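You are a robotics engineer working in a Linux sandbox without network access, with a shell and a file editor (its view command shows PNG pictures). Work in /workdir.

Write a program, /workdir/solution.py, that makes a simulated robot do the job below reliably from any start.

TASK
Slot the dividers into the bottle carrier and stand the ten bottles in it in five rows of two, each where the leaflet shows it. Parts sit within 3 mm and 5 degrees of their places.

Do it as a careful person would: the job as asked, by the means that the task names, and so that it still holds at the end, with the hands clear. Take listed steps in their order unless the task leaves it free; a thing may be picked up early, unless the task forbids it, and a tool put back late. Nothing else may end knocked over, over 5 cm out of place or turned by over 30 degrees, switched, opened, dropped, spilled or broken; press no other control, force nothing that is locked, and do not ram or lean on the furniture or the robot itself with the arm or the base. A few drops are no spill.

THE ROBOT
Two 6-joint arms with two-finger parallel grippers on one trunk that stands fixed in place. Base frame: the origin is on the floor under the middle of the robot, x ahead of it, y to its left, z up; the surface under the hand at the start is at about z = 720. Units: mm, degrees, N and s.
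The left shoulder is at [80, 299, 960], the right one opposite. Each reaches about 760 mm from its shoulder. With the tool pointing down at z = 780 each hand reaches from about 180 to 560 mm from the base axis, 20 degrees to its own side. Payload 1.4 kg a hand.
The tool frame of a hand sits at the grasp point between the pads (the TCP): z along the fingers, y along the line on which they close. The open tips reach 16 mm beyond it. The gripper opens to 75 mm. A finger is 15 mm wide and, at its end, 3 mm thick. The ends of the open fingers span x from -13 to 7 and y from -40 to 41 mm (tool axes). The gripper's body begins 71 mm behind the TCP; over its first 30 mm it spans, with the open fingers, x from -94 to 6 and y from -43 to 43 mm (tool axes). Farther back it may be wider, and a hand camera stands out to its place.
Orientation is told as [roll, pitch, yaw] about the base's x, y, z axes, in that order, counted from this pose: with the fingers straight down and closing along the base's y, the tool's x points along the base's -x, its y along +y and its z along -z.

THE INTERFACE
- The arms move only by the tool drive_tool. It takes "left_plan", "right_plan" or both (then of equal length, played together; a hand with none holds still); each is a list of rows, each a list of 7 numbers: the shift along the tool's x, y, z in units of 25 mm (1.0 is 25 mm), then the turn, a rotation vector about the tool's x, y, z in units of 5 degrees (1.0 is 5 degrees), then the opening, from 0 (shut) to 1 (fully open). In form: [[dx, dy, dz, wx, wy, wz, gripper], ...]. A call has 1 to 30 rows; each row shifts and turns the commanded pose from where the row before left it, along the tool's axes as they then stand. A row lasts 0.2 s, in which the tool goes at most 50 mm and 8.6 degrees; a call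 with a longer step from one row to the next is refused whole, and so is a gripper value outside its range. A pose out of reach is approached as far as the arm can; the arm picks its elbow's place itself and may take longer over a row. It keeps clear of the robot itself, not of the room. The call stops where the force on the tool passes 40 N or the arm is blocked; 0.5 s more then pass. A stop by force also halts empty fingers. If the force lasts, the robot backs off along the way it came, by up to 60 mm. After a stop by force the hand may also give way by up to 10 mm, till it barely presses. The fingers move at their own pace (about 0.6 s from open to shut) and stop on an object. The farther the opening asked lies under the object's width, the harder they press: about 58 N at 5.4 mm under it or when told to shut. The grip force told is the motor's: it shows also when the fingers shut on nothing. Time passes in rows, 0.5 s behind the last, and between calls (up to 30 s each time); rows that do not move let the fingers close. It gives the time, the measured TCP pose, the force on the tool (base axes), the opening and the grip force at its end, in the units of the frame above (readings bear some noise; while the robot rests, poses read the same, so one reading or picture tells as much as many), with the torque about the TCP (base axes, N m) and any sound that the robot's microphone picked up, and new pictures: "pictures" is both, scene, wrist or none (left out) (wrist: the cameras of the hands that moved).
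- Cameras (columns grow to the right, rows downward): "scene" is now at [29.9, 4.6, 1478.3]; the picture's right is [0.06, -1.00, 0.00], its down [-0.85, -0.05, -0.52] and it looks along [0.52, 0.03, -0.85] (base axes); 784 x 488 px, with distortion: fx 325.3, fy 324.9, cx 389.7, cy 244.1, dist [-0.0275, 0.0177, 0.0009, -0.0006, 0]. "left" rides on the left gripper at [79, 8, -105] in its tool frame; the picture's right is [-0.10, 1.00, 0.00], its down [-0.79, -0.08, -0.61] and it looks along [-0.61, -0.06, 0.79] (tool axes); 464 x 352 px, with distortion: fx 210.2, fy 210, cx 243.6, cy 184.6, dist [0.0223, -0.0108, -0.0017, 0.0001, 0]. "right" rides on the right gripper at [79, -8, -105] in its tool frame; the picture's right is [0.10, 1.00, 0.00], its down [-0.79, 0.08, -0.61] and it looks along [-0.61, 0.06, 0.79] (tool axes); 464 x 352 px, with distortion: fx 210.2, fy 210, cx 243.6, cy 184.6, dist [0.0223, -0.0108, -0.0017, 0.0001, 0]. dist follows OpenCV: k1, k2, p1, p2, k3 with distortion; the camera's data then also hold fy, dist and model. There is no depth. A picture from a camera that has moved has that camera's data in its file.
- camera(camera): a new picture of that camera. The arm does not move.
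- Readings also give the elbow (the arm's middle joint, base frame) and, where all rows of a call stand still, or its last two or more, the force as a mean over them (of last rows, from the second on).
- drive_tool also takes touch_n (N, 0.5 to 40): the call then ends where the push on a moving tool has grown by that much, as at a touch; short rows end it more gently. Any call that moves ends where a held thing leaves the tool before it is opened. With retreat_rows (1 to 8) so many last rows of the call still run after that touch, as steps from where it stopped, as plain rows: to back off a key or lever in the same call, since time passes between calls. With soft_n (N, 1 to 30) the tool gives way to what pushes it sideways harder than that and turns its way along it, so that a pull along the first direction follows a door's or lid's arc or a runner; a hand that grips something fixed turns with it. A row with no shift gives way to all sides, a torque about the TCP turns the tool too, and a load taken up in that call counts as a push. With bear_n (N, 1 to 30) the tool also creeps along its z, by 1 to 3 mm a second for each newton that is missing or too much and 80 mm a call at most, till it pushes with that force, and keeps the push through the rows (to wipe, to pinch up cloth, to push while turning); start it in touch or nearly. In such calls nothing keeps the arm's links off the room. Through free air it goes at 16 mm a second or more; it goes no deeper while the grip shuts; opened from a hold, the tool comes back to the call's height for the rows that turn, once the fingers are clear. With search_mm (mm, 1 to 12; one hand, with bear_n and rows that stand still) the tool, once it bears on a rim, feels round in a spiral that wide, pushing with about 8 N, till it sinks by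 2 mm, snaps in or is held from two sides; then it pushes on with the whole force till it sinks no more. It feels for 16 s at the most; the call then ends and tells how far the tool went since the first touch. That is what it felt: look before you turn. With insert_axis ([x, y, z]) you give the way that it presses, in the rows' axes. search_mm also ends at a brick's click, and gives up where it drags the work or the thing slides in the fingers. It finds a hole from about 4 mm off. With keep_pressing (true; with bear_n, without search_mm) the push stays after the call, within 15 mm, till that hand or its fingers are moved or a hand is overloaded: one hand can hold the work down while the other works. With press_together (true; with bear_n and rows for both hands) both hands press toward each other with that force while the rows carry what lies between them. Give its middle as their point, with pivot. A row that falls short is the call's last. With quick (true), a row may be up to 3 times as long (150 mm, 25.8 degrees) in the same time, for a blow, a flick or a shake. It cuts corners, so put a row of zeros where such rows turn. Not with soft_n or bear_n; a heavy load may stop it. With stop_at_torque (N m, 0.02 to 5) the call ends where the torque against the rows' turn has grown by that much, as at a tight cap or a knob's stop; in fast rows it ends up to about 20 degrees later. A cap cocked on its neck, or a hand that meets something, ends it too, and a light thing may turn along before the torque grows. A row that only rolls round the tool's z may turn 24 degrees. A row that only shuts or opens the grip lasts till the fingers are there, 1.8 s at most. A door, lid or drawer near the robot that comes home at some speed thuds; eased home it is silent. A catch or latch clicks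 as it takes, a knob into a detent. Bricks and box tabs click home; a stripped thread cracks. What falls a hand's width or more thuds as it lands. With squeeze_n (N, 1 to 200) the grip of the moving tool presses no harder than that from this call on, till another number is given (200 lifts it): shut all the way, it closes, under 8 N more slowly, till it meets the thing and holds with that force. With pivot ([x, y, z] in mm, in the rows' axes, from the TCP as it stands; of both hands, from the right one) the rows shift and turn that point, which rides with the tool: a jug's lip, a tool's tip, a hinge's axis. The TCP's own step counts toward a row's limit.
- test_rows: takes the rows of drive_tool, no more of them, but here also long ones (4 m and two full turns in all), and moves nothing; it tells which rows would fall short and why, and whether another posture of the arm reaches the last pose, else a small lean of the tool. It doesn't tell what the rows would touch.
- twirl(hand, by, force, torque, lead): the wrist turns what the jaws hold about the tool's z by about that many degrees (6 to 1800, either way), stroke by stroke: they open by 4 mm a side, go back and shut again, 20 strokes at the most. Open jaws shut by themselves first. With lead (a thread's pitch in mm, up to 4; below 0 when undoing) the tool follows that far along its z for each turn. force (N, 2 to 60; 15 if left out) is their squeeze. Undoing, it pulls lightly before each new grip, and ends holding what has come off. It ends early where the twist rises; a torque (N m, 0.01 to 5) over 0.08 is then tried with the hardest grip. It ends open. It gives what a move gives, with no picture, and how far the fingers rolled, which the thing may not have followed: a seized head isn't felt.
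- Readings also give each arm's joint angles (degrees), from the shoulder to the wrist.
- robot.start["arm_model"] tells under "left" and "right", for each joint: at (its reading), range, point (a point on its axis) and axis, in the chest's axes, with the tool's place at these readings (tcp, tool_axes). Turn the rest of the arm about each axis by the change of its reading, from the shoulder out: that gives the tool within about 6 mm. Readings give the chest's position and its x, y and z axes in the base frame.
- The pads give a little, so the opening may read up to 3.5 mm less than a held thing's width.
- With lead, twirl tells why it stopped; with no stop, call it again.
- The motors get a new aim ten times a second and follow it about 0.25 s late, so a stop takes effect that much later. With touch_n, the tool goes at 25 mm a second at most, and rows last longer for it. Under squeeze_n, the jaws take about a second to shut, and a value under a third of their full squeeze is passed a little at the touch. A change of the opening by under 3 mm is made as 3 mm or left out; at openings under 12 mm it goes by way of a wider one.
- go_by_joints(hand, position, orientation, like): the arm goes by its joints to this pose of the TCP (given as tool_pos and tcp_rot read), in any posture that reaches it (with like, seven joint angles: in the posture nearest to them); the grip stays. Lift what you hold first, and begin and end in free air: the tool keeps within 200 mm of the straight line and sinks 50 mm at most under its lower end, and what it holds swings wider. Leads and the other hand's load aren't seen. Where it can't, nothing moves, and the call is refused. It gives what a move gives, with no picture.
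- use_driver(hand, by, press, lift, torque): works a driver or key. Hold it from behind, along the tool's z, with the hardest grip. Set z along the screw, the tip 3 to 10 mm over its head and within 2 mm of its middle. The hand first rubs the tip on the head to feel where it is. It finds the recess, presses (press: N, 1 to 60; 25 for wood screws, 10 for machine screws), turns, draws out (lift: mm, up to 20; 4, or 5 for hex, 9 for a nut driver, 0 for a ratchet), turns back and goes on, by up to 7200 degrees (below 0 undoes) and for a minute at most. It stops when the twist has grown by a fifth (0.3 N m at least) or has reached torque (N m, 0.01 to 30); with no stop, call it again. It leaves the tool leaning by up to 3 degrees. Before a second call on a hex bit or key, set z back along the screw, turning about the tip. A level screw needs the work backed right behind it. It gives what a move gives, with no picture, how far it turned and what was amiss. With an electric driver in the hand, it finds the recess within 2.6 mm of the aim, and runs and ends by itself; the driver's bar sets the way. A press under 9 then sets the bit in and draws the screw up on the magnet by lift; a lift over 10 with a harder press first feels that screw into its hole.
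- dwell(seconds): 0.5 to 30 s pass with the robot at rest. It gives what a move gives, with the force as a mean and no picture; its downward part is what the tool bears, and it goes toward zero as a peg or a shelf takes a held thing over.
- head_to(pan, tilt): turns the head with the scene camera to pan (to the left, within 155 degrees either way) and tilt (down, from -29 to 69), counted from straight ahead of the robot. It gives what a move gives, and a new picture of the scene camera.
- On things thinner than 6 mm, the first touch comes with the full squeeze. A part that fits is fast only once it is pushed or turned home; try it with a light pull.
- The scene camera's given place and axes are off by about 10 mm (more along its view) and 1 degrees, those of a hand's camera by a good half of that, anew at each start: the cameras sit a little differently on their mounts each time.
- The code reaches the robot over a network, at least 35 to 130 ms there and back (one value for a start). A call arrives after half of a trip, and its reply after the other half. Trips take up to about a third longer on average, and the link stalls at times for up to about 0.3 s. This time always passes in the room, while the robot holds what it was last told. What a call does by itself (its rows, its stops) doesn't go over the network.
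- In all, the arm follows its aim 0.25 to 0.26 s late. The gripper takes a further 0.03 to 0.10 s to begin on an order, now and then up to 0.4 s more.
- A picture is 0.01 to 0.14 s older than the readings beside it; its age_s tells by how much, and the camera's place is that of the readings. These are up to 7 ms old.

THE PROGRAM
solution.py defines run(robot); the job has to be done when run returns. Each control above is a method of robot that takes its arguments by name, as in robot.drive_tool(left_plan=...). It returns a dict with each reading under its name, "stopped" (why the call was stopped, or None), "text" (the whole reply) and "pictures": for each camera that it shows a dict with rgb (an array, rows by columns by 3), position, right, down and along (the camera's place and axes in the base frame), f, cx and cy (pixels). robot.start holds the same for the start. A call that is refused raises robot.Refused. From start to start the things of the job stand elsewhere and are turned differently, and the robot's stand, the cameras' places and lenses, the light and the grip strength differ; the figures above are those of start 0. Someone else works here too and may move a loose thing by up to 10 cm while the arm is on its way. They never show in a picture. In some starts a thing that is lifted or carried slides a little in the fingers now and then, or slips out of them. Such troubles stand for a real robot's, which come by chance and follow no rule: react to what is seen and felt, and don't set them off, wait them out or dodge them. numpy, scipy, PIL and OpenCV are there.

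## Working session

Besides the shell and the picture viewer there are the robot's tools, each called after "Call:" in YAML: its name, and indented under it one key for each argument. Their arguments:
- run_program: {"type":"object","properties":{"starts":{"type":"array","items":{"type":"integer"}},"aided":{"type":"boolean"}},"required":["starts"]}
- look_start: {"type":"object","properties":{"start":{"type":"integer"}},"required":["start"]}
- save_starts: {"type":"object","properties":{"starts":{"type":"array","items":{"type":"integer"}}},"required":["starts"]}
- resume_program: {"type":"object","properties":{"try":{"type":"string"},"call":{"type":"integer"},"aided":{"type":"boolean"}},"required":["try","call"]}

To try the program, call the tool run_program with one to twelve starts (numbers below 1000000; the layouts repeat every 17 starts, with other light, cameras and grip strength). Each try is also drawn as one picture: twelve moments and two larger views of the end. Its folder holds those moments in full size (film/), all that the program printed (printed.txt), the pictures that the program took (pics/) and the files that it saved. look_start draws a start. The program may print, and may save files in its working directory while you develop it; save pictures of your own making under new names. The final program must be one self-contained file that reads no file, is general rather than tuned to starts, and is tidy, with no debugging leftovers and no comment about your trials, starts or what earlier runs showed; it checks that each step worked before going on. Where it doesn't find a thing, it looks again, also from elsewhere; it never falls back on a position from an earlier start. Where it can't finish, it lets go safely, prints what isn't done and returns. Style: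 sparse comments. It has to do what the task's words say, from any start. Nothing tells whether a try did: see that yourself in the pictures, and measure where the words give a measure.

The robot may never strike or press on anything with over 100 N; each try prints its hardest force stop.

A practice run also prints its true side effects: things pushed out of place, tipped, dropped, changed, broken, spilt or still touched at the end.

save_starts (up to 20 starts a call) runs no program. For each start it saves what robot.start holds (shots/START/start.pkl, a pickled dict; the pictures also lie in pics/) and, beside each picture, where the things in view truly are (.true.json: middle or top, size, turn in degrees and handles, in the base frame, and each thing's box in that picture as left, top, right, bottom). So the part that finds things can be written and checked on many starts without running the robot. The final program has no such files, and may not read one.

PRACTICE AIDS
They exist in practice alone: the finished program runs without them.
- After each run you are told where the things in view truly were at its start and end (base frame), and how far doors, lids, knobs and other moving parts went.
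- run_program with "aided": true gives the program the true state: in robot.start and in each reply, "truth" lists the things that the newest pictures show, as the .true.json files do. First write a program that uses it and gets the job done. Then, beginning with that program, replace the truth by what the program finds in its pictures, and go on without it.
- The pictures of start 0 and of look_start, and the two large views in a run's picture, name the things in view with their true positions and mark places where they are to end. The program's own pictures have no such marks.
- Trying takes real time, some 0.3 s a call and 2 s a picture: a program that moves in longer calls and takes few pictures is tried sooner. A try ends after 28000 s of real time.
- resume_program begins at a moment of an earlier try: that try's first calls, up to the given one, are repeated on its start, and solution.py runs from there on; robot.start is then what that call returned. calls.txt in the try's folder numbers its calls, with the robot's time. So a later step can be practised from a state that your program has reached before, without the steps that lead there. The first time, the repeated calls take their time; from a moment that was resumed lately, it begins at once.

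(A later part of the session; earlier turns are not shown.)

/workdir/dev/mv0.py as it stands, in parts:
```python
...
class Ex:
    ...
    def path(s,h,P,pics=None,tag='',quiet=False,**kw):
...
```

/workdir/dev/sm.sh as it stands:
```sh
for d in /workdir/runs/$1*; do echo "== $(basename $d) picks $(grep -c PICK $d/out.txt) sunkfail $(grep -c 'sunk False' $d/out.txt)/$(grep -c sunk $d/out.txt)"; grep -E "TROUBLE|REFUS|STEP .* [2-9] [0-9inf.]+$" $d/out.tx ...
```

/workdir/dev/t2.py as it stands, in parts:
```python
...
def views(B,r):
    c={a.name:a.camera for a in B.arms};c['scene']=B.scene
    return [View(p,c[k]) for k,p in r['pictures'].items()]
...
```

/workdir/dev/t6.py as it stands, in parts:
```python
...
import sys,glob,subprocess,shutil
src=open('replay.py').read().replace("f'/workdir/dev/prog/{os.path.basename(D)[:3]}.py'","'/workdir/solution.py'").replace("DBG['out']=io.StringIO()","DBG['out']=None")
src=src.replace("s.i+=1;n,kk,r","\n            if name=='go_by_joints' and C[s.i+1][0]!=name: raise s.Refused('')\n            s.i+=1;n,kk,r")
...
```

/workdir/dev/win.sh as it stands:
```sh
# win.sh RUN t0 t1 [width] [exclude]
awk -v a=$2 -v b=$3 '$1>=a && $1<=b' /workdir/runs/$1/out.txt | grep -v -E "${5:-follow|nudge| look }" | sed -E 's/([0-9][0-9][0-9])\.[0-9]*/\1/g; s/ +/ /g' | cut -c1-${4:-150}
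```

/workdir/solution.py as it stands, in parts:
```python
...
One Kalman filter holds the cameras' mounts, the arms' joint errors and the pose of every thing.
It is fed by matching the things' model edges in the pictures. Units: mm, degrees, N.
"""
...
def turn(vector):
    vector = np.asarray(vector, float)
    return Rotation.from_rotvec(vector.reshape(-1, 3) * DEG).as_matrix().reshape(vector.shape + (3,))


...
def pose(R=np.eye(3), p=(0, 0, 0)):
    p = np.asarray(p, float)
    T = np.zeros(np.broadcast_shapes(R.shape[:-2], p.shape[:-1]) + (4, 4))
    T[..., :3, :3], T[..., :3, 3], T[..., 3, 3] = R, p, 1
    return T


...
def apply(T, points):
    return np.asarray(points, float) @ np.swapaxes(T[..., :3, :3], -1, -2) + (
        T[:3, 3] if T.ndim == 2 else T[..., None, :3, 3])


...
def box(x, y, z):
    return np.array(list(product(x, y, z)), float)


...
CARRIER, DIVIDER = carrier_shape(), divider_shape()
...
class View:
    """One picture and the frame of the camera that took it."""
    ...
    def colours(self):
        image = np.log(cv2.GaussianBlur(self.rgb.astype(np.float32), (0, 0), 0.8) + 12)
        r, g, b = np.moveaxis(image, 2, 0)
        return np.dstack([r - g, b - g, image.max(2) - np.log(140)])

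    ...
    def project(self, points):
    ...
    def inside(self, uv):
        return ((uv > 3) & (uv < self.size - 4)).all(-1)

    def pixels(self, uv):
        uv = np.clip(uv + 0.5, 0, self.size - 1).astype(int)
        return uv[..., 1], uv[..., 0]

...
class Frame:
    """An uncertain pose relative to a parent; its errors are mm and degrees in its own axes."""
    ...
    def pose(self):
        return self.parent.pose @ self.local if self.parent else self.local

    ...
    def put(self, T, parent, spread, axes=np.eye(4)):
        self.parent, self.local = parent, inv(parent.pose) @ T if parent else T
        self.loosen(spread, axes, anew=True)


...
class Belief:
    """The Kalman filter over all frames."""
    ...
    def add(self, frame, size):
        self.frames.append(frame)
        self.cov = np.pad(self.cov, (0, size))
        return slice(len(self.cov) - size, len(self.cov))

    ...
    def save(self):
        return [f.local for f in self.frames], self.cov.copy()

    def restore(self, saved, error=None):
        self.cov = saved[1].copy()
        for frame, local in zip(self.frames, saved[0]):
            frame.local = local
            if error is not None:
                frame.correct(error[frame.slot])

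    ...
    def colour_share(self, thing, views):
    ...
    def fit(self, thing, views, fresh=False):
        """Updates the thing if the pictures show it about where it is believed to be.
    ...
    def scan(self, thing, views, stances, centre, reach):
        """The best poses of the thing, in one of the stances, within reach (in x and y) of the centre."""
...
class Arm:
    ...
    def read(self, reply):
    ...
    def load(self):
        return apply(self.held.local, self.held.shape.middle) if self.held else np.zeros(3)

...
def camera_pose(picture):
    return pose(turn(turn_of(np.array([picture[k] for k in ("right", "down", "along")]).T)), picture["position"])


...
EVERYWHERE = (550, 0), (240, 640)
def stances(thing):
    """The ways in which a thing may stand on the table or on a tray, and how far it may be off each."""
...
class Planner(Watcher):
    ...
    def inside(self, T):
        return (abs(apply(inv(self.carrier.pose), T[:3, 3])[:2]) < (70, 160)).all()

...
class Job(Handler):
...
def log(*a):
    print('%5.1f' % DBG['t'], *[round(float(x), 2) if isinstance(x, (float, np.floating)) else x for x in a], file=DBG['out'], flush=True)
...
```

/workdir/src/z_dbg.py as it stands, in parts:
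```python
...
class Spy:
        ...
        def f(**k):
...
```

Call:
run_program:
  starts: [53,54,57,62]
  aided: true

```text
start 53: the program ran to its end; ended at 500 s after 599 calls; force stops 0; side effects: none; picture: runs/017_start53/film.png
truly, at the start (base frame, mm): bottle carrier middle [549.0, -10.0, 771.0], turned -99.0 degrees; divider middle [547.0, 412.0, 760.0], turned -86.0 degrees; divider middle [551.0, 362.0, 760.0], turned -86.0 degrees; divider middle [555.0, 312.0, 760.0], turned -86.0 degrees; divider middle [559.0, 262.0, 760.0], turned -86.0 degrees; small black sports bottle middle [398.0, -381.0, 801.0], turned 0.0 degrees; small pink bottle middle [430.0, 328.0, 792.0], turned 41.0 degrees; small green bottle middle [571.0, -251.0, 798.0], turned 74.0 degrees; small blue bottle middle [399.0, -291.0, 793.0], turned 111.0 degrees; coral pocket flask middle [437.0, 242.0, 800.0], turned 152.0 degrees; small lilac bottle middle [570.0, -423.0, 798.0], turned -175.0 degrees; purple pocket flask middle [485.0, -251.0, 800.0], turned -138.0 degrees; small white bottle middle [424.0, 414.0, 799.0], turned -97.0 degrees; small yellow bottle middle [484.0, -423.0, 785.0], turned -64.0 degrees; small grey bottle middle [540.0, -337.0, 787.0], turned -27.0 degrees; small bottle tray middle [485.0, -337.0, 726.0], turned -90.0 degrees
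truly, at the end (base frame, mm): bottle carrier middle [549.0, -9.0, 771.0], turned -99.0 degrees; divider middle [547.0, 412.0, 760.0], turned -86.0 degrees; divider middle [558.0, 369.0, 780.0], turned -85.0 degrees; divider middle [554.0, 20.0, 766.0], turned -99.0 degrees; divider middle [563.0, 81.0, 766.0], turned -99.0 degrees; small black sports bottle middle [398.0, -381.0, 801.0], turned 0.0 degrees; small pink bottle middle [586.0, 515.0, 788.0], turned -19.0 degrees; small green bottle middle [571.0, -251.0, 798.0], turned 74.0 degrees; small blue bottle middle [399.0, -291.0, 793.0], turned 111.0 degrees; coral pocket flask middle [509.0, 513.0, 796.0], turned 162.0 degrees; small lilac bottle middle [570.0, -423.0, 798.0], turned -175.0 degrees; purple pocket flask middle [485.0, -251.0, 800.0], turned -138.0 degrees; small white bottle middle [536.0, 585.0, 795.0], turned -66.0 degrees; small yellow bottle middle [484.0, -423.0, 785.0], turned -64.0 degrees; small grey bottle middle [540.0, -337.0, 787.0], turned -27.0 degrees; small bottle tray middle [485.0, -337.0, 726.0], turned -90.0 degrees
Not done: the third divider is not in its place.
Not done: the fourth divider is not in its place.
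Not done: the black bottle is not in its place.
Not done: the pink bottle is not in its place.
Not done: the green bottle is not in its place.
Not done: the blue bottle is not in its place.
Not done: the coral bottle is not in its place.
Not done: the lilac bottle is not in its place.
Not done: the purple bottle is not in its place.
Not done: the white bottle is not in its place.
Not done: the yellow bottle is not in its place.
Not done: the grey bottle is not in its place.

start 54: the program ran to its end; ended at 53 s after 39 calls; force stops 0; side effects: none; picture: runs/017_start54/film.png
truly, at the start (base frame, mm): bottle carrier middle [573.0, -6.0, 771.0], turned -94.0 degrees; divider middle [518.0, 395.0, 760.0], turned -91.0 degrees; divider middle [517.0, 345.0, 760.0], turned -91.0 degrees; divider middle [515.0, 295.0, 760.0], turned -91.0 degrees; divider middle [514.0, 245.0, 760.0], turned -91.0 degrees; small black sports bottle middle [399.0, -399.0, 801.0], turned 0.0 degrees; small pink bottle middle [393.0, 323.0, 792.0], turned 36.0 degrees; small green bottle middle [571.0, -268.0, 798.0], turned 74.0 degrees; small blue bottle middle [399.0, -309.0, 793.0], turned 111.0 degrees; coral pocket flask middle [391.0, 237.0, 800.0], turned 147.0 degrees; small lilac bottle middle [571.0, -440.0, 798.0], turned -175.0 degrees; purple pocket flask middle [485.0, -268.0, 800.0], turned -138.0 degrees; small white bottle middle [395.0, 409.0, 799.0], turned -102.0 degrees; small yellow bottle middle [485.0, -440.0, 785.0], turned -64.0 degrees; small grey bottle middle [540.0, -354.0, 787.0], turned -27.0 degrees; small bottle tray middle [485.0, -354.0, 726.0], turned -90.0 degrees
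truly, at the end (base frame, mm): bottle carrier middle [573.0, -6.0, 771.0], turned -94.0 degrees; divider middle [518.0, 395.0, 760.0], turned -91.0 degrees; divider middle [517.0, 345.0, 760.0], turned -91.0 degrees; divider middle [515.0, 295.0, 760.0], turned -91.0 degrees; divider middle [514.0, 245.0, 760.0], turned -91.0 degrees; small black sports bottle middle [399.0, -399.0, 801.0], turned 0.0 degrees; small pink bottle middle [393.0, 323.0, 792.0], turned 36.0 degrees; small green bottle middle [571.0, -268.0, 798.0], turned 74.0 degrees; small blue bottle middle [399.0, -309.0, 793.0], turned 111.0 degrees; coral pocket flask middle [391.0, 237.0, 800.0], turned 147.0 degrees; small lilac bottle middle [571.0, -440.0, 798.0], turned -175.0 degrees; purple pocket flask middle [485.0, -268.0, 800.0], turned -138.0 degrees; small white bottle middle [395.0, 409.0, 799.0], turned -102.0 degrees; small yellow bottle middle [485.0, -440.0, 785.0], turned -64.0 degrees; small grey bottle middle [540.0, -354.0, 787.0], turned -27.0 degrees; small bottle tray middle [485.0, -354.0, 726.0], turned -90.0 degrees
Not done: the first divider is not in its place.
Not done: the second divider is not in its place.
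Not done: the third divider is not in its place.
Not done: the fourth divider is not in its place.
Not done: the black bottle is not in its place.
Not done: the pink bottle is not in its place.
Not done: the green bottle is not in its place.
Not done: the blue bottle is not in its place.
Not done: the coral bottle is not in its place.
Not done: the lilac bottle is not in its place.
Not done: the purple bottle is not in its place.
Not done: the white bottle is not in its place.
Not done: the yellow bottle is not in its place.
Not done: the grey bottle is not in its place.

start 57: the program ran to its end; ended at 1085 s after 962 calls; force stops 0; side effects: none; picture: runs/017_start57/film.png
truly, at the start (base frame, mm): bottle carrier middle [574.0, -21.0, 771.0], turned -104.0 degrees; divider middle [573.0, 401.0, 760.0], turned -100.0 degrees; divider middle [564.0, 352.0, 760.0], turned -100.0 degrees; divider middle [556.0, 302.0, 760.0], turned -100.0 degrees; divider middle [548.0, 253.0, 760.0], turned -100.0 degrees; small black sports bottle middle [391.0, -396.0, 801.0], turned -2.0 degrees; small pink bottle middle [439.0, 347.0, 792.0], turned 27.0 degrees; small green bottle middle [566.0, -269.0, 798.0], turned 72.0 degrees; small blue bottle middle [393.0, -306.0, 793.0], turned 109.0 degrees; coral pocket flask middle [425.0, 263.0, 800.0], turned 138.0 degrees; small lilac bottle middle [562.0, -441.0, 798.0], turned -177.0 degrees; purple pocket flask middle [480.0, -267.0, 800.0], turned -140.0 degrees; small white bottle middle [453.0, 432.0, 799.0], turned -111.0 degrees; small yellow bottle middle [476.0, -439.0, 785.0], turned -66.0 degrees; small grey bottle middle [533.0, -354.0, 787.0], turned -29.0 degrees; small bottle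 tray middle [478.0, -353.0, 726.0], turned -92.0 degrees
truly, at the end (base frame, mm): bottle carrier middle [574.0, -21.0, 771.0], turned -104.0 degrees; divider middle [552.0, -109.0, 766.0], turned -104.0 degrees; divider middle [566.0, -51.0, 766.0], turned -104.0 degrees; divider middle [582.0, 9.0, 766.0], turned -104.0 degrees; divider middle [597.0, 67.0, 766.0], turned -104.0 degrees; small black sports bottle middle [636.0, 89.0, 808.0], turned -27.0 degrees; small pink bottle middle [573.0, 105.0, 798.0], turned -41.0 degrees; small green bottle middle [620.0, 31.0, 804.0], turned 138.0 degrees; small blue bottle middle [557.0, 47.0, 799.0], turned 145.0 degrees; coral pocket flask middle [605.0, -29.0, 806.0], turned 154.0 degrees; small lilac bottle middle [543.0, -13.0, 804.0], turned -127.0 degrees; purple pocket flask middle [591.0, -88.0, 806.0], turned -90.0 degrees; small white bottle middle [528.0, -73.0, 805.0], turned 166.0 degrees; small yellow bottle middle [576.0, -147.0, 791.0], turned 10.0 degrees; small grey bottle middle [512.0, -132.0, 793.0], turned 27.0 degrees; small bottle tray middle [478.0, -353.0, 726.0], turned -92.0 degrees

start 62: the program ran to its end; ended at 924 s after 809 calls; force stops 0; side effects: none; picture: runs/017_start62/film.png
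truly, at the start (base frame, mm): bottle carrier middle [562.0, -18.0, 771.0], turned -111.0 degrees; divider middle [521.0, 438.0, 760.0], turned -80.0 degrees; divider middle [530.0, 388.0, 760.0], turned -80.0 degrees; divider middle [539.0, 339.0, 760.0], turned -80.0 degrees; divider middle [547.0, 290.0, 760.0], turned -80.0 degrees; small black sports bottle middle [392.0, -395.0, 801.0], turned 1.0 degrees; small pink bottle middle [413.0, 342.0, 792.0], turned 47.0 degrees; small green bottle middle [562.0, -262.0, 798.0], turned 75.0 degrees; small blue bottle middle [390.0, -305.0, 793.0], turned 112.0 degrees; coral pocket flask middle [428.0, 258.0, 800.0], turned 158.0 degrees; small lilac bottle middle [564.0, -434.0, 798.0], turned -174.0 degrees; purple pocket flask middle [476.0, -263.0, 800.0], turned -137.0 degrees; small white bottle middle [398.0, 427.0, 799.0], turned -91.0 degrees; small yellow bottle middle [478.0, -435.0, 785.0], turned -63.0 degrees; small grey bottle middle [532.0, -348.0, 787.0], turned -26.0 degrees; small bottle tray middle [477.0, -349.0, 726.0], turned -89.0 degrees
truly, at the end (base frame, mm): bottle carrier middle [562.0, -18.0, 771.0], turned -111.0 degrees; divider middle [530.0, -104.0, 766.0], turned -111.0 degrees; divider middle [552.0, -47.0, 766.0], turned -111.0 degrees; divider middle [573.0, 10.0, 766.0], turned -111.0 degrees; divider middle [595.0, 67.0, 766.0], turned -110.0 degrees; small black sports bottle middle [637.0, 84.0, 808.0], turned -32.0 degrees; small pink bottle middle [574.0, 108.0, 798.0], turned 46.0 degrees; small green bottle middle [613.0, 27.0, 804.0], turned 124.0 degrees; small blue bottle middle [552.0, 50.0, 799.0], turned 141.0 degrees; coral pocket flask middle [591.0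, -29.0, 806.0], turned 98.0 degrees; small lilac bottle middle [531.0, -8.0, 804.0], turned -135.0 degrees; purple pocket flask middle [570.0, -87.0, 806.0], turned -77.0 degrees; small white bottle middle [511.0, -64.0, 805.0], turned -122.0 degrees; small yellow bottle middle [548.0, -143.0, 791.0], turned 16.0 degrees; small grey bottle middle [490.0, -121.0, 793.0], turned 13.0 degrees; small bottle tray middle [477.0, -349.0, 726.0], turned -89.0 degrees
```

```bash
cd /workdir/dev; bash sm.sh 017 14; grep -h REGRIP ../runs/017*/out.txt; bash win.sh 017_start54 0 60 170 'follow|travel|FINAL' | head -24
```

```text
== 017_start53 picks 6 sunkfail 0/2
92 first divider 2 231.85|177 ! divider cannot be brought to its place|184 second divider 2 61.4|276 ! there is no place for divider|283 third divider 4 61.26|283 ! there is no place for divider|288 third divider 7 61.28|288 ! there is no place for divider|294 ! there is no place for divider|299 fourth divider 4 122.3|299 ! there is no place for divider|304 fourth divider 7 122.31|304 ! there is no place for divider|309 ! there is no place for divider|
== 017_start54 picks 0 sunkfail 0/0

== 017_start57 picks 18 sunkfail 0/4
96 first divider 2 237.94|197 second divider 2 61.57|308 third divider 2 61.19|382 fourth divider 2 60.82|448 ! black is caught on something|491 black 2 inf|565 ! purple has moved|636 ! green is missing|654 green 4 304.52|
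== 017_start62 picks 17 sunkfail 0/4
98 first divider 2 277.72|197 second divider 2 61.39|298 third divider 2 61.64|365 fourth divider 2 61.27|
 84.7 REGRIP [ 3.44  0.09 10.71] [ 0.12 -4.64  0.28]
 88.5 REGRIP [ 6.27 -0.66 10.93] [-0.2  -5.29  0.26]
189.8 REGRIP [ 7.5  -0.37  9.96] [-0.21 -5.37  0.18]
300.7 REGRIP [ 7.26 -0.44 10.16] [-0.04 -5.61  0.04]
374.3 REGRIP [ 8.7  -0.51  7.67] [-0.04 -4.52 -0.02]
 90.0 REGRIP [ 5.77 -0.51 12.19] [-0.09 -4.7   0.13]
188.8 REGRIP [ 6.91 -0.34  8.63] [-0.1  -5.26  0.04]
290.3 REGRIP [ 7.2  -0.42  7.78] [-0.01 -5.3  -0.12]
357.6 REGRIP [ 2.89 -0.46 10.46] [-0.09 -5.71 -0.09]
 6.5 find carrier 0 [0. 0. 0.] [0. 0. 0.]
 14.3 find carrier 0 [0. 0. 0.] [0. 0. 0.]
 20.0 find carrier 0 [0. 0. 0.] [0. 0. 0.]
 26.1 find carrier 0 [0. 0. 0.] [0. 0. 0.]
 33.6 find carrier 0 [0. 0. 0.] [0. 0. 0.]
 39.9 find carrier 0 [0. 0. 0.] [0. 0. 0.]
 47.0 find carrier 0 [0. 0. 0.] [0. 0. 0.]
 52.8 END real 49.58 cpu 6.17
```

```bash
cd /workdir/dev; ls ../runs/017_start54/pics | grep png | head -8; ls ../shots | wc -l; ls ../shots | sort -n | tr '\n' ' '; cat > c54.py <<'E'
import pickle,os
exec(open('/workdir/solution.py').read())
C=pickle.load(open('/workdir/runs/017_start54/calls.pkl','rb'))
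class R: start=C[0][2]
for p in R.start['pictures'].values(): p['rgb']=cv2.imdecode(p['rgb'],1)
job=Job(R);B=job.belief;t=job.carrier
job.views=[View(R.start['pictures']['scene'],job.scene)];v=job.views[0]
L=B.scan(t,job.views,stances(t)[0],EVERYWHERE[0],(200,200));print(len(L))
for T in L[:4]+[pose(turn([0,0,-4]),[573,-6,720])]:
    sv=B.save(); t.put(T,None,stances(t)[1]); q=B.fit(t,job.views,True); print(T[:2,3],q,t.at,B.colour_share(t,job.views), np.median(v.colours[v.pixels(v.project(apply(t.pose,CARRIER.paint)))],0)); B.restore(sv)
print(CARRIER.colour)
E
python c54.py
```

```text
000_left.png
000_right.png
000_scene.png
006_left.png
007_right.png
008_scene.png
012_left.png
013_right.png
17
0 1 2 3 4 5 6 7 8 9 10 11 12 13 14 15 16 0
[573.  -6.] 0.7004426578782263 [577.59 -11.26 720.  ] 0.6630578774090466 [ 0.29 -0.39 -0.83]
((0.28, -0.4, 0), (0.083, 0.11499999999999999, 0.33))
```

View /workdir/runs/017_start54/pics/000_scene.png

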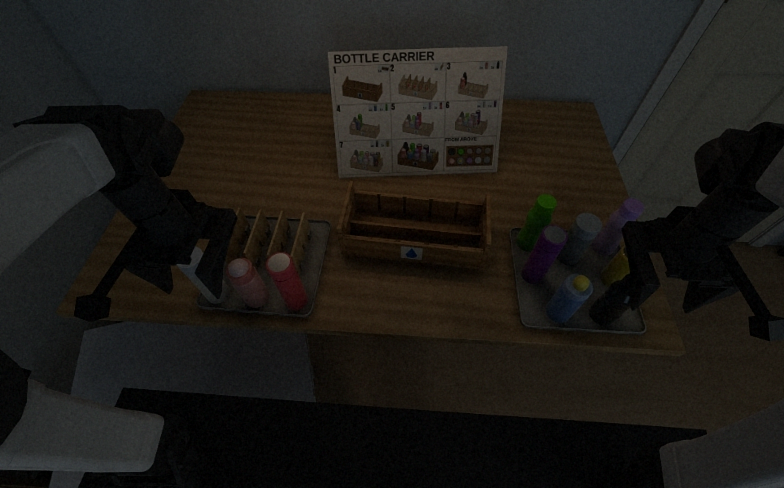

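Call:
save_starts:
  starts: [54,1001,1002,1003,1004,1005,1006,1007,1008,1009,1010,1011,1012,1013,1014,1015,1016,1017,1018,1019]

```text
shots/54: start.pkl, pics/000_scene.true.json, pics/000_right.true.json, pics/000_left.true.json
shots/1001: start.pkl, pics/000_scene.true.json, pics/000_right.true.json, pics/000_left.true.json
shots/1002: start.pkl, pics/000_scene.true.json, pics/000_right.true.json, pics/000_left.true.json
shots/1003: start.pkl, pics/000_scene.true.json, pics/000_right.true.json, pics/000_left.true.json
shots/1004: start.pkl, pics/000_scene.true.json, pics/000_right.true.json, pics/000_left.true.json
shots/1005: start.pkl, pics/000_scene.true.json, pics/000_right.true.json, pics/000_left.true.json
shots/1006: start.pkl, pics/000_scene.true.json, pics/000_right.true.json, pics/000_left.true.json
shots/1007: start.pkl, pics/000_scene.true.json, pics/000_right.true.json, pics/000_left.true.json
shots/1008: start.pkl, pics/000_scene.true.json, pics/000_right.true.json, pics/000_left.true.json
shots/1009: start.pkl, pics/000_scene.true.json, pics/000_right.true.json, pics/000_left.true.json
shots/1010: start.pkl, pics/000_scene.true.json, pics/000_right.true.json, pics/000_left.true.json
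shots/1011: start.pkl, pics/000_scene.true.json, pics/000_right.true.json, pics/000_left.true.json
shots/1012: start.pkl, pics/000_scene.true.json, pics/000_right.true.json, pics/000_left.true.json
shots/1013: start.pkl, pics/000_scene.true.json, pics/000_right.true.json, pics/000_left.true.json
shots/1014: start.pkl, pics/000_scene.true.json, pics/000_right.true.json, pics/000_left.true.json
shots/1015: start.pkl, pics/000_scene.true.json, pics/000_right.true.json, pics/000_left.true.json
shots/1016: start.pkl, pics/000_scene.true.json, pics/000_right.true.json, pics/000_left.true.json
shots/1017: start.pkl, pics/000_scene.true.json, pics/000_right.true.json, pics/000_left.true.json
shots/1018: start.pkl, pics/000_scene.true.json, pics/000_right.true.json, pics/000_left.true.json
shots/1019: start.pkl, pics/000_scene.true.json, pics/000_right.true.json, pics/000_left.true.json
```

Call:
save_starts:
  starts: [1020,1021,1022,1023,1024,1025,1026,1027,1028,1029,1030,1031,1032,1033,1034,1035,1036,1037,1038,1039]

```text
shots/1020: start.pkl, pics/000_scene.true.json, pics/000_right.true.json, pics/000_left.true.json
shots/1021: start.pkl, pics/000_scene.true.json, pics/000_right.true.json, pics/000_left.true.json
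shots/1022: start.pkl, pics/000_scene.true.json, pics/000_right.true.json, pics/000_left.true.json
shots/1023: start.pkl, pics/000_scene.true.json, pics/000_right.true.json, pics/000_left.true.json
shots/1024: start.pkl, pics/000_scene.true.json, pics/000_right.true.json, pics/000_left.true.json
shots/1025: start.pkl, pics/000_scene.true.json, pics/000_right.true.json, pics/000_left.true.json
shots/1026: start.pkl, pics/000_scene.true.json, pics/000_right.true.json, pics/000_left.true.json
shots/1027: start.pkl, pics/000_scene.true.json, pics/000_right.true.json, pics/000_left.true.json
shots/1028: start.pkl, pics/000_scene.true.json, pics/000_right.true.json, pics/000_left.true.json
shots/1029: start.pkl, pics/000_scene.true.json, pics/000_right.true.json, pics/000_left.true.json
shots/1030: start.pkl, pics/000_scene.true.json, pics/000_right.true.json, pics/000_left.true.json
shots/1031: start.pkl, pics/000_scene.true.json, pics/000_right.true.json, pics/000_left.true.json
shots/1032: start.pkl, pics/000_scene.true.json, pics/000_right.true.json, pics/000_left.true.json
shots/1033: start.pkl, pics/000_scene.true.json, pics/000_right.true.json, pics/000_left.true.json
shots/1034: start.pkl, pics/000_scene.true.json, pics/000_right.true.json, pics/000_left.true.json
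shots/1035: start.pkl, pics/000_scene.true.json, pics/000_right.true.json, pics/000_left.true.json
shots/1036: start.pkl, pics/000_scene.true.json, pics/000_right.true.json, pics/000_left.true.json
shots/1037: start.pkl, pics/000_scene.true.json, pics/000_right.true.json, pics/000_left.true.json
shots/1038: start.pkl, pics/000_scene.true.json, pics/000_right.true.json, pics/000_left.true.json
shots/1039: start.pkl, pics/000_scene.true.json, pics/000_right.true.json, pics/000_left.true.json
```

Call:
save_starts:
  starts: [1040,1041,1042,1043,1044,1045,1046,1047,1048,1049,1050,1051,1052,1053,1054,1055,1056,1057,1058,1059]

```text
shots/1040: start.pkl, pics/000_scene.true.json, pics/000_right.true.json, pics/000_left.true.json
shots/1041: start.pkl, pics/000_scene.true.json, pics/000_right.true.json, pics/000_left.true.json
shots/1042: start.pkl, pics/000_scene.true.json, pics/000_right.true.json, pics/000_left.true.json
shots/1043: start.pkl, pics/000_scene.true.json, pics/000_right.true.json, pics/000_left.true.json
shots/1044: start.pkl, pics/000_scene.true.json, pics/000_right.true.json, pics/000_left.true.json
shots/1045: start.pkl, pics/000_scene.true.json, pics/000_right.true.json, pics/000_left.true.json
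shots/1046: start.pkl, pics/000_scene.true.json, pics/000_right.true.json, pics/000_left.true.json
shots/1047: start.pkl, pics/000_scene.true.json, pics/000_right.true.json, pics/000_left.true.json
shots/1048: start.pkl, pics/000_scene.true.json, pics/000_right.true.json, pics/000_left.true.json
shots/1049: start.pkl, pics/000_scene.true.json, pics/000_right.true.json, pics/000_left.true.json
shots/1050: start.pkl, pics/000_scene.true.json, pics/000_right.true.json, pics/000_left.true.json
shots/1051: start.pkl, pics/000_scene.true.json, pics/000_right.true.json, pics/000_left.true.json
shots/1052: start.pkl, pics/000_scene.true.json, pics/000_right.true.json, pics/000_left.true.json
shots/1053: start.pkl, pics/000_scene.true.json, pics/000_right.true.json, pics/000_left.true.json
shots/1054: start.pkl, pics/000_scene.true.json, pics/000_right.true.json, pics/000_left.true.json
shots/1055: start.pkl, pics/000_scene.true.json, pics/000_right.true.json, pics/000_left.true.json
shots/1056: start.pkl, pics/000_scene.true.json, pics/000_right.true.json, pics/000_left.true.json
shots/1057: start.pkl, pics/000_scene.true.json, pics/000_right.true.json, pics/000_left.true.json
shots/1058: start.pkl, pics/000_scene.true.json, pics/000_right.true.json, pics/000_left.true.json
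shots/1059: start.pkl, pics/000_scene.true.json, pics/000_right.true.json, pics/000_left.true.json
```

Call:
save_starts:
  starts: [1060,1061,1062,1063,1064,1065,1066,1067,1068,1069,1070,1071,1072,1073,1074,1075,1076,1077,1078,1079]

```text
shots/1060: start.pkl, pics/000_scene.true.json, pics/000_right.true.json, pics/000_left.true.json
shots/1061: start.pkl, pics/000_scene.true.json, pics/000_right.true.json, pics/000_left.true.json
shots/1062: start.pkl, pics/000_scene.true.json, pics/000_right.true.json, pics/000_left.true.json
shots/1063: start.pkl, pics/000_scene.true.json, pics/000_right.true.json, pics/000_left.true.json
shots/1064: start.pkl, pics/000_scene.true.json, pics/000_right.true.json, pics/000_left.true.json
shots/1065: start.pkl, pics/000_scene.true.json, pics/000_right.true.json, pics/000_left.true.json
shots/1066: start.pkl, pics/000_scene.true.json, pics/000_right.true.json, pics/000_left.true.json
shots/1067: start.pkl, pics/000_scene.true.json, pics/000_right.true.json, pics/000_left.true.json
shots/1068: start.pkl, pics/000_scene.true.json, pics/000_right.true.json, pics/000_left.true.json
shots/1069: start.pkl, pics/000_scene.true.json, pics/000_right.true.json, pics/000_left.true.json
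shots/1070: start.pkl, pics/000_scene.true.json, pics/000_right.true.json, pics/000_left.true.json
shots/1071: start.pkl, pics/000_scene.true.json, pics/000_right.true.json, pics/000_left.true.json
shots/1072: start.pkl, pics/000_scene.true.json, pics/000_right.true.json, pics/000_left.true.json
shots/1073: start.pkl, pics/000_scene.true.json, pics/000_right.true.json, pics/000_left.true.json
shots/1074: start.pkl, pics/000_scene.true.json, pics/000_right.true.json, pics/000_left.true.json
shots/1075: start.pkl, pics/000_scene.true.json, pics/000_right.true.json, pics/000_left.true.json
shots/1076: start.pkl, pics/000_scene.true.json, pics/000_right.true.json, pics/000_left.true.json
shots/1077: start.pkl, pics/000_scene.true.json, pics/000_right.true.json, pics/000_left.true.json
shots/1078: start.pkl, pics/000_scene.true.json, pics/000_right.true.json, pics/000_left.true.json
shots/1079: start.pkl, pics/000_scene.true.json, pics/000_right.true.json, pics/000_left.true.json
```

Call:
save_starts:
  starts: [1080,1081,1082,1083,1084,1085,1086,1087,1088,1089,1090,1091,1092,1093,1094,1095,1096,1097,1098,1099]

```text
shots/1080: start.pkl, pics/000_scene.true.json, pics/000_right.true.json, pics/000_left.true.json
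shots/1081: start.pkl, pics/000_scene.true.json, pics/000_right.true.json, pics/000_left.true.json
shots/1082: start.pkl, pics/000_scene.true.json, pics/000_right.true.json, pics/000_left.true.json
shots/1083: start.pkl, pics/000_scene.true.json, pics/000_right.true.json, pics/000_left.true.json
shots/1084: start.pkl, pics/000_scene.true.json, pics/000_right.true.json, pics/000_left.true.json
shots/1085: start.pkl, pics/000_scene.true.json, pics/000_right.true.json, pics/000_left.true.json
shots/1086: start.pkl, pics/000_scene.true.json, pics/000_right.true.json, pics/000_left.true.json
shots/1087: start.pkl, pics/000_scene.true.json, pics/000_right.true.json, pics/000_left.true.json
shots/1088: start.pkl, pics/000_scene.true.json, pics/000_right.true.json, pics/000_left.true.json
shots/1089: start.pkl, pics/000_scene.true.json, pics/000_right.true.json, pics/000_left.true.json
shots/1090: start.pkl, pics/000_scene.true.json, pics/000_right.true.json, pics/000_left.true.json
shots/1091: start.pkl, pics/000_scene.true.json, pics/000_right.true.json, pics/000_left.true.json
shots/1092: start.pkl, pics/000_scene.true.json, pics/000_right.true.json, pics/000_left.true.json
shots/1093: start.pkl, pics/000_scene.true.json, pics/000_right.true.json, pics/000_left.true.json
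shots/1094: start.pkl, pics/000_scene.true.json, pics/000_right.true.json, pics/000_left.true.json
shots/1095: start.pkl, pics/000_scene.true.json, pics/000_right.true.json, pics/000_left.true.json
shots/1096: start.pkl, pics/000_scene.true.json, pics/000_right.true.json, pics/000_left.true.json
shots/1097: start.pkl, pics/000_scene.true.json, pics/000_right.true.json, pics/000_left.true.json
shots/1098: start.pkl, pics/000_scene.true.json, pics/000_right.true.json, pics/000_left.true.json
shots/1099: start.pkl, pics/000_scene.true.json, pics/000_right.true.json, pics/000_left.true.json
```

```bash
cd /workdir/dev; cat > light.py <<'E'
import pickle,os,glob
exec(open('/workdir/solution.py').read())
def starts():
    seen=set()
    for d in sorted(glob.glob('/workdir/shots/*')):
        n=int(os.path.basename(d));seen.add(n);yield n,pickle.load(open(d+'/start.pkl','rb'))
    for d in sorted(glob.glob('/workdir/runs/01[2-9]*')):
        n=int(d.split('start')[1])
        if n in seen or not os.path.exists(d+'/calls.pkl'): continue
        seen.add(n);s=pickle.load(open(d+'/calls.pkl','rb'))[0][2]
        for p in s['pictures'].values(): p['rgb']=cv2.imdecode(p['rgb'],1)
        yield n,s
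if __name__=='__main__':
  R=[]
  for n,s in starts():
    row=[n]
    for k in('scene','left','right'):
        v=View(s['pictures'][k],Frame(Belief(),camera_pose(s['pictures'][k])))
        uv=v.project(box(np.arange(370,900,8),np.arange(-500,650,8),(720,)));uv=uv[v.inside(uv)]
        im=v.rgb.astype('f');c=cv2.blur(im,(3,3))[v.pixels(uv)]+1;h=np.log(c[:,0]/c[:,2]);g=np.log(c[:,0]/c[:,1]);ok=(h>.45)&(h<1.2)&(g>.1)&(g<.5)
        nz=(im-cv2.blur(im,(3,3)))[v.pixels(uv)][ok];m=np.median(c[ok],0)
        row+=[m[0],np.log(m[0]/m[1]),np.log(m[2]/m[1]),np.median(abs(nz))*1.5,ok.mean()]
    R.append(row)
  R=np.array(R);np.save('light.npy',R);print(len(R));print(np.percentile(R[:,1:],[0,2,10,50,90,98,100],axis=0))
  R=R[np.argsort(R[:,1])];print(R[:10][:,[0,1,2,3,4,6,9,11,14]]);print(R[-5:][:,[0,1,2,3,4,6,9,11,14]])
E
python light.py
```

```text
154
[[ 41.22   0.15  -0.57   1.17   0.36  80.67   0.17  -0.51   1.17   0.37  85.67   0.17  -0.48   1.     0.24]
 [ 94.8    0.19  -0.47   1.33   0.54  99.47   0.18  -0.47   1.17   0.38  96.02   0.18  -0.46   1.17   0.29]
 [101.5    0.21  -0.45   1.33   0.56 110.41   0.21  -0.45   1.5    0.41 102.01   0.2   -0.44   1.33   0.32]
 [113.61   0.26  -0.42   1.83   0.63 125.86   0.26  -0.41   2.     0.48 116.72   0.25  -0.4    1.83   0.39]
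 [136.23   0.29  -0.38   2.33   0.7  150.19   0.3   -0.37   2.5    0.55 137.19   0.29  -0.36   2.33   0.44]
 [144.27   0.32  -0.35   2.67   0.72 160.01   0.31  -0.35   2.82   0.59 153.99   0.31  -0.35   2.66   0.46]
 [156.     0.33  -0.34   2.83   0.72 188.72   0.34  -0.34   3.     0.62 182.61   0.36  -0.33   3.     0.48]]
[[  54.     41.22    0.33   -0.57    2.    124.      2.17  124.      1.67]
 [1004.     89.33    0.28   -0.47    1.33  101.56    1.33   92.      1.83]
 [  41.     93.78    0.28   -0.39    2.33  111.33    1.83  110.33    1.83]
 [1069.     94.78    0.26   -0.39    1.33  108.33    1.33  112.      2.33]
 [  51.     95.11    0.25   -0.41    1.5   114.44    2.33  115.11    2.5 ]
 [1052.     96.67    0.24   -0.46    1.33  125.33    2.33  107.44    2.33]
 [1025.     97.22    0.2    -0.39    2.33  122.      2.33  113.78    1.5 ]
 [  40.     97.22    0.26   -0.46    1.33  108.67    1.17  115.44    2.5 ]
 [  35.     97.22    0.27   -0.44    1.33  115.44    1.67  103.89    2.  ]
 [1029.     97.33    0.21   -0.39    1.33  120.89    3.    104.67    2.5 ]]
[[1037.    143.33    0.2    -0.38    2.33  143.89    1.5   162.06    2.  ]
 [  45.    144.33    0.26   -0.41    2.    143.56    2.67  151.89    2.  ]
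 [1074.    148.89    0.28   -0.4     2.33  142.22    2.33  117.22    2.  ]
 [  44.    149.67    0.27   -0.4     2.    145.44    2.67  151.44    2.  ]
 [1058.    156.      0.26   -0.42    1.83  150.11    2.5   132.11    1.83]]
```

```bash
cd /workdir/dev; python - <<'E'
import cv2,glob,numpy as np
for r in ('017_start54','015_start37'):
    print(r,[ (f[-13:-4],cv2.imread(f)[...,::-1].reshape(-1,3).mean(0).round().astype(int).tolist()) for f in sorted(glob.glob(f'/workdir/runs/{r}/pics/*scene.png'))[:5]])
a=cv2.imread('/workdir/runs/017_start54/pics/008_scene.png');b=cv2.imread('/workdir/runs/015_start37/pics/008_scene.png')
P=dict(table=(130,260),leaflet=(57,470),wall=(30,300),door=(80,700),tray=(300,535))
for k,(y,x) in P.items(): print(k,a[y-3:y+4,x-5:x+6,::-1].mean((0,1)).round(),b[y-3:y+4,x-5:x+6,::-1].mean((0,1)).round())
for c in (2,1,0): print(np.percentile(a[...,c],[1,5,20,35,50,70,90,99]),np.percentile(b[...,c],[1,5,20,35,50,70,90,99]))
a2=np.clip((a+12.)*2.35-12,0,255).astype('u1')
cv2.imwrite('/workdir/v/m.png',np.vstack([a2[20:380],b[20:380]]))
E
```

```text
017_start54 [('000_scene', [29, 27, 23]), ('008_scene', [30, 28, 23]), ('014_scene', [28, 26, 23]), ('020_scene', [29, 27, 23]), ('026_scene', [31, 28, 24])]
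015_start37 [('000_scene', [97, 93, 81]), ('008_scene', [97, 93, 81]), ('012_scene', [96, 92, 80]), ('018_scene', [90, 88, 79]), ('024_scene', [94, 90, 79])]
table [38. 27. 15.] [122.  97.  61.]
leaflet [73. 67. 59.] [116. 125. 126.]
wall [43. 44. 43.] [127. 129. 122.]
door [43. 44. 39.] [125. 133. 128.]
tray [26. 24. 22.] [89. 79. 57.]
[ 0.  3. 18. 27. 32. 38. 45. 72.] [ 18.  28.  46.  89. 106. 121. 140. 204.]
[ 1.  3. 15. 24. 28. 34. 45. 67.] [ 19.  29.  46.  83.  97. 115. 136. 198.]
[ 0.  3.  9. 15. 20. 33. 43. 63.] [ 15.  26.  42.  62.  76. 101. 132. 180.]
```

View /workdir/v/m.png

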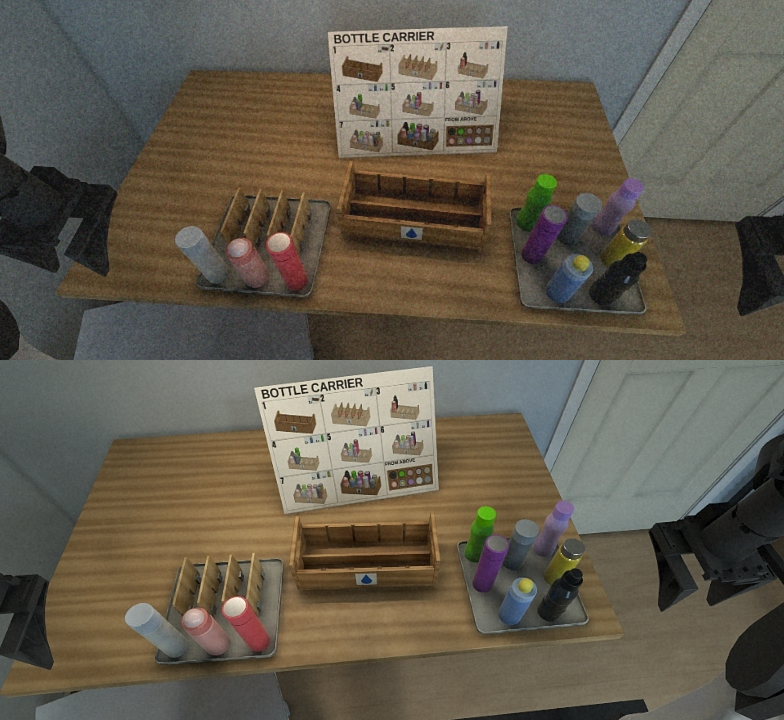

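```bash
cd /workdir/dev; python - <<'E'
__name__='x'
exec(open('light.py').read())
R=np.array([[n]+[np.percentile(s['pictures'][k]['rgb'].max(2),75)+12 for k in('scene','left','right')] for n,s in starts()])
print(np.percentile(R[:,1:],[0,1,5,25,50,75,95,99,100],axis=0).T); print(R[np.argsort(R[:,2]+R[:,3])[[0,1,2,-3,-2,-1]]])
E
grep -n "camera_pose\|\.rgb" ../src/*.py | cut -c1-150; bash win.sh 017_start53 170 280 200 'follow|nudge| look |shot|steer|find' | tail -22; echo;  bash win.sh 017_start57 425 660 170 'follow|nudge| look |shot|find|travel' | head -60
```

```text
[[ 54.   112.06 119.65 128.   136.   146.   163.35 174.35 181.  ]
 [ 86.   105.24 114.65 127.   135.   145.   160.35 173.47 195.  ]
 [105.   106.59 113.   122.25 131.5  140.   161.35 167.47 190.  ]]
[[1048.  139.   86.  128.]
 [1087.  125.  113.  113.]
 [1036.  143.  118.  110.]
 [1043.  143.  157.  167.]
 [  22.  156.  174.  162.]
 [1047.  138.  195.  155.]]
../src/c_vision.py:12:        self.picture, self.camera, self.rgb = picture, camera, np.asarray(picture["rgb"])
../src/c_vision.py:13:        self.size = np.array(self.rgb.shape[1::-1])
../src/c_vision.py:17:        return cv2.GaussianBlur((self.rgb.astype(np.float32) / 255) ** 2.2 + 0.01, (0, 0), 0.6)
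../src/c_vision.py:33:        image = np.log(cv2.GaussianBlur(self.rgb.astype(np.float32), (0, 0), 0.8) + 12)
../src/d_arm.py:70:        self.camera = Frame(belief, inv(self.chain.forward(self.q)[0]) @ camera_pose(start["pictures"][name]), self)
../src/d_arm.py:184:def camera_pose(picture):
../src/f_watch.py:25:        self.scene = Frame(self.belief, camera_pose(robot.start["pictures"]["scene"]))
225 down [0.68 0.04 0.49] 0.28 true [ 0.4 -1.07 0.5 ] tilt 0 abs [ 9.29 -6.75 0. ] carrier [557 -16.7 ] -9.91
231 SLOTTED [0.08 0.04 0.11] 0.14 true [ 0.4 -1.07 0.5 ] tilt 0 abs [ 8.48 -6.72 -0.38] carrier [557 -16.78] -9.88
231 STEP third divider 1 61.04
231 spot [560 580 720] 25.9 23.65
231 PICK white [440 409 724] left merit 25.9 at [ -2.82 -1.03 139] tilt 35.0
231 travel left room [21.44 15.99] via [564 12.61 833] [456 340 953] [437 407 903] lack [(0, 0), (0, 0), (0, 0)]
243 gripped 46.1 48.81 53.2
246 hold 0.7 slid [ 0.84 -0.16 0.1 ] [-0.02 -0.25 -0. ] w 46.1 
246 travel left room [32.1 28. ] via [416 475 953] [462 605 949] [558 578 899] lack [(0, 47), (0, 47), (0, 31)]
251 hold 0.76 slid [ 0.82 0.26 -0.06] [ 0.1 -0.31 -0. ] w 46.1 
251 STAND white
254 hold 0.81 slid [ 0.22 0.09 -0.03] [ 0.02 -0.05 -0. ] w 46.1 
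256 land left [-4.64 0.95 0.07]
260 STOOD white [-4.71 -1.34 -0.08] 0.02 true [-6.78 -2.31 0.58] tilt 0 abs [19.29 -6.34 -0.32]
260 travel right room [60. 60.] via [ 548 -160 962] [ 260 -470 1000] [ 260 -470 1000] lack [(0, 0), (0, 0), (0, 0)]
265 PICK divider [566 355 724] left merit 23.32 at [ 0. 0. 73.] tilt 35.0
265 travel left room [18.27 19.35] via [555 579 902] [566 355 935] [566 355 825] lack [(0, 0), (0, 0), (0, 0)]
274 gripped 4.2 5.0 54.0
276 hold 0.63 slid [-0.21 0.04 0.04] [ 0.1 -0.01 0. ] w 4.0 
276 TROUBLE there is no place for the divider
279 stock None []
279 travel right room [60. 60.] via [ 260 -465 999] [ 370 -200 1000] [ 370 -200 1000] lack [(0, 0), (0, 0), (0, 0)]

426 hold 0.76 slid [-0.98 -0.17 0.71] [-0. 0.01 -0. ] w 36.8 
426 observer left [ 515 397 1009] across -0.97 seen 0.48
441 locate right 0 0 0.0
441 locate right 1.2 0 0.0
441 hold 0.76 slid [-2.34 -1.23 -0.2 ] [-0.4 0.81 -0. ] w 36.8 BIAS black 99 -1.4 3.9 -0.0
441 STAND black
441 steer [ 7.61 0.05 5.18 0.33 -1.63 -0.71]
444 locate right 0 0 0.0
444 locate right 1.2 0 0.0
444 hold 0.76 slid [-0.1 -0. 0.06] [-0.04 0.1 -0. ] w 36.8 BIAS black 107 -1.6 1.8 -0.1
444 steer [-2.05 -0.46 -2.73 -0.63 0.3 0.32]
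448 locate right 0 0 0.0
448 locate right 1.2 0 0.0
448 hold 0.75 slid [-0.22 -0.09 0.01] [-0.07 0.12 -0. ] w 36.8 BIAS black 59 -1.3 1.3 -0.4
448 TROUBLE the black is caught on something
453 locate right 0 0 0.0
453 locate right 1.2 0 0.0
453 reconsider green -0.01 [0.62 0.62 0.63 0.63]
453 seek green True 0.62 [ 537 -102 867] [0.02 0.95 0.3 ] true [ 566 -269 723] tilt 0 abs [-28.44 166 69.53]
453 seek purple False 0.58 [ 470 -267 799 ] [ 0.01 -0. 1. ] true [ 480 -267 724] tilt 0 abs [-9.71 -0.36 -0.2 ]
453 stock None ['green', 'purple']
464 locate right 0 0 0.0
464 locate right 1.2 0 0.0
464 reconsider purple 0.15 [0.67 0.74 0.53 0.59]
464 seek purple True 0.67 [ 457 -231 818] [ 0.06 -0.15 -0.99] true [ 480 -267 724] tilt 0 abs [-22.68 35.4 18.33]
464 stock 1 ['green', 'purple']
471 locate right 0 0 0.0
471 locate right 1.2 0 0.0
471 stock 0 ['green', 'purple']
474 locate right 0 0 0.0
474 locate right 1.2 0 0.0
474 stock 2 ['green', 'purple']
477 locate right 0 0 0.0
477 locate right 1.2 0 0.0
477 stock 3 ['green', 'purple']
482 locate right 0 0 0.0
482 locate right 1.2 0 0.0
482 reconsider purple 0.12 [0.57 0.57 0.47 0.59]
482 seek purple False 0.65 [ 467 -239 811] [ 0.02 -0.1 -0.99] true [ 480 -267 724] tilt 0 abs [-12.41 27.35 11.48]
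482 stock 5 ['green', 'purple']
488 locate right 0 0 0.0
488 locate right 1.2 0 0.0
488 stock 4 ['green', 'purple']
491 locate right 0 0 0.0
491 locate right 1.2 0 0.0
491 reconsider green 0.29 [0.28 0.28 0. 0. ]
491 seek green False 0.58 [ 533 -106 866] [-0.01 0.96 0.29] true [ 566 -269 723] tilt 0 abs [-32.41 162 68.29]
491 stock 6 ['green', 'purple']
491 STEP black bottle 2 inf
491 observer left [527 365 989] across -0.97 seen 0.48
501 locate right 0 0 0.0
501 locate right 1.2 0 0.0
501 hold 0.77 slid [ 0.33 0.2 -0.06] [ 0.07 -0.11 0. ] w 36.8 BIAS black 100 -0.8 1.0 -0.6
501 STAND black
501 steer [ 3.11 -0.27 4.82 0.08 -0.46 -0.18]
503 locate right 0 0 0.0
503 locate right 1.2 0 0.0
503 hold 0.75 slid [ 0.02 0.02 -0.06] [ 0.03 -0.04 0. ] w 36.8 BIAS black 103 -1.4 1.3 -0.9
503 steer [-0.76 -2.97 1.15 -0.52 0.48 -0.1 ]
504 locate right 0 0 0.0
```

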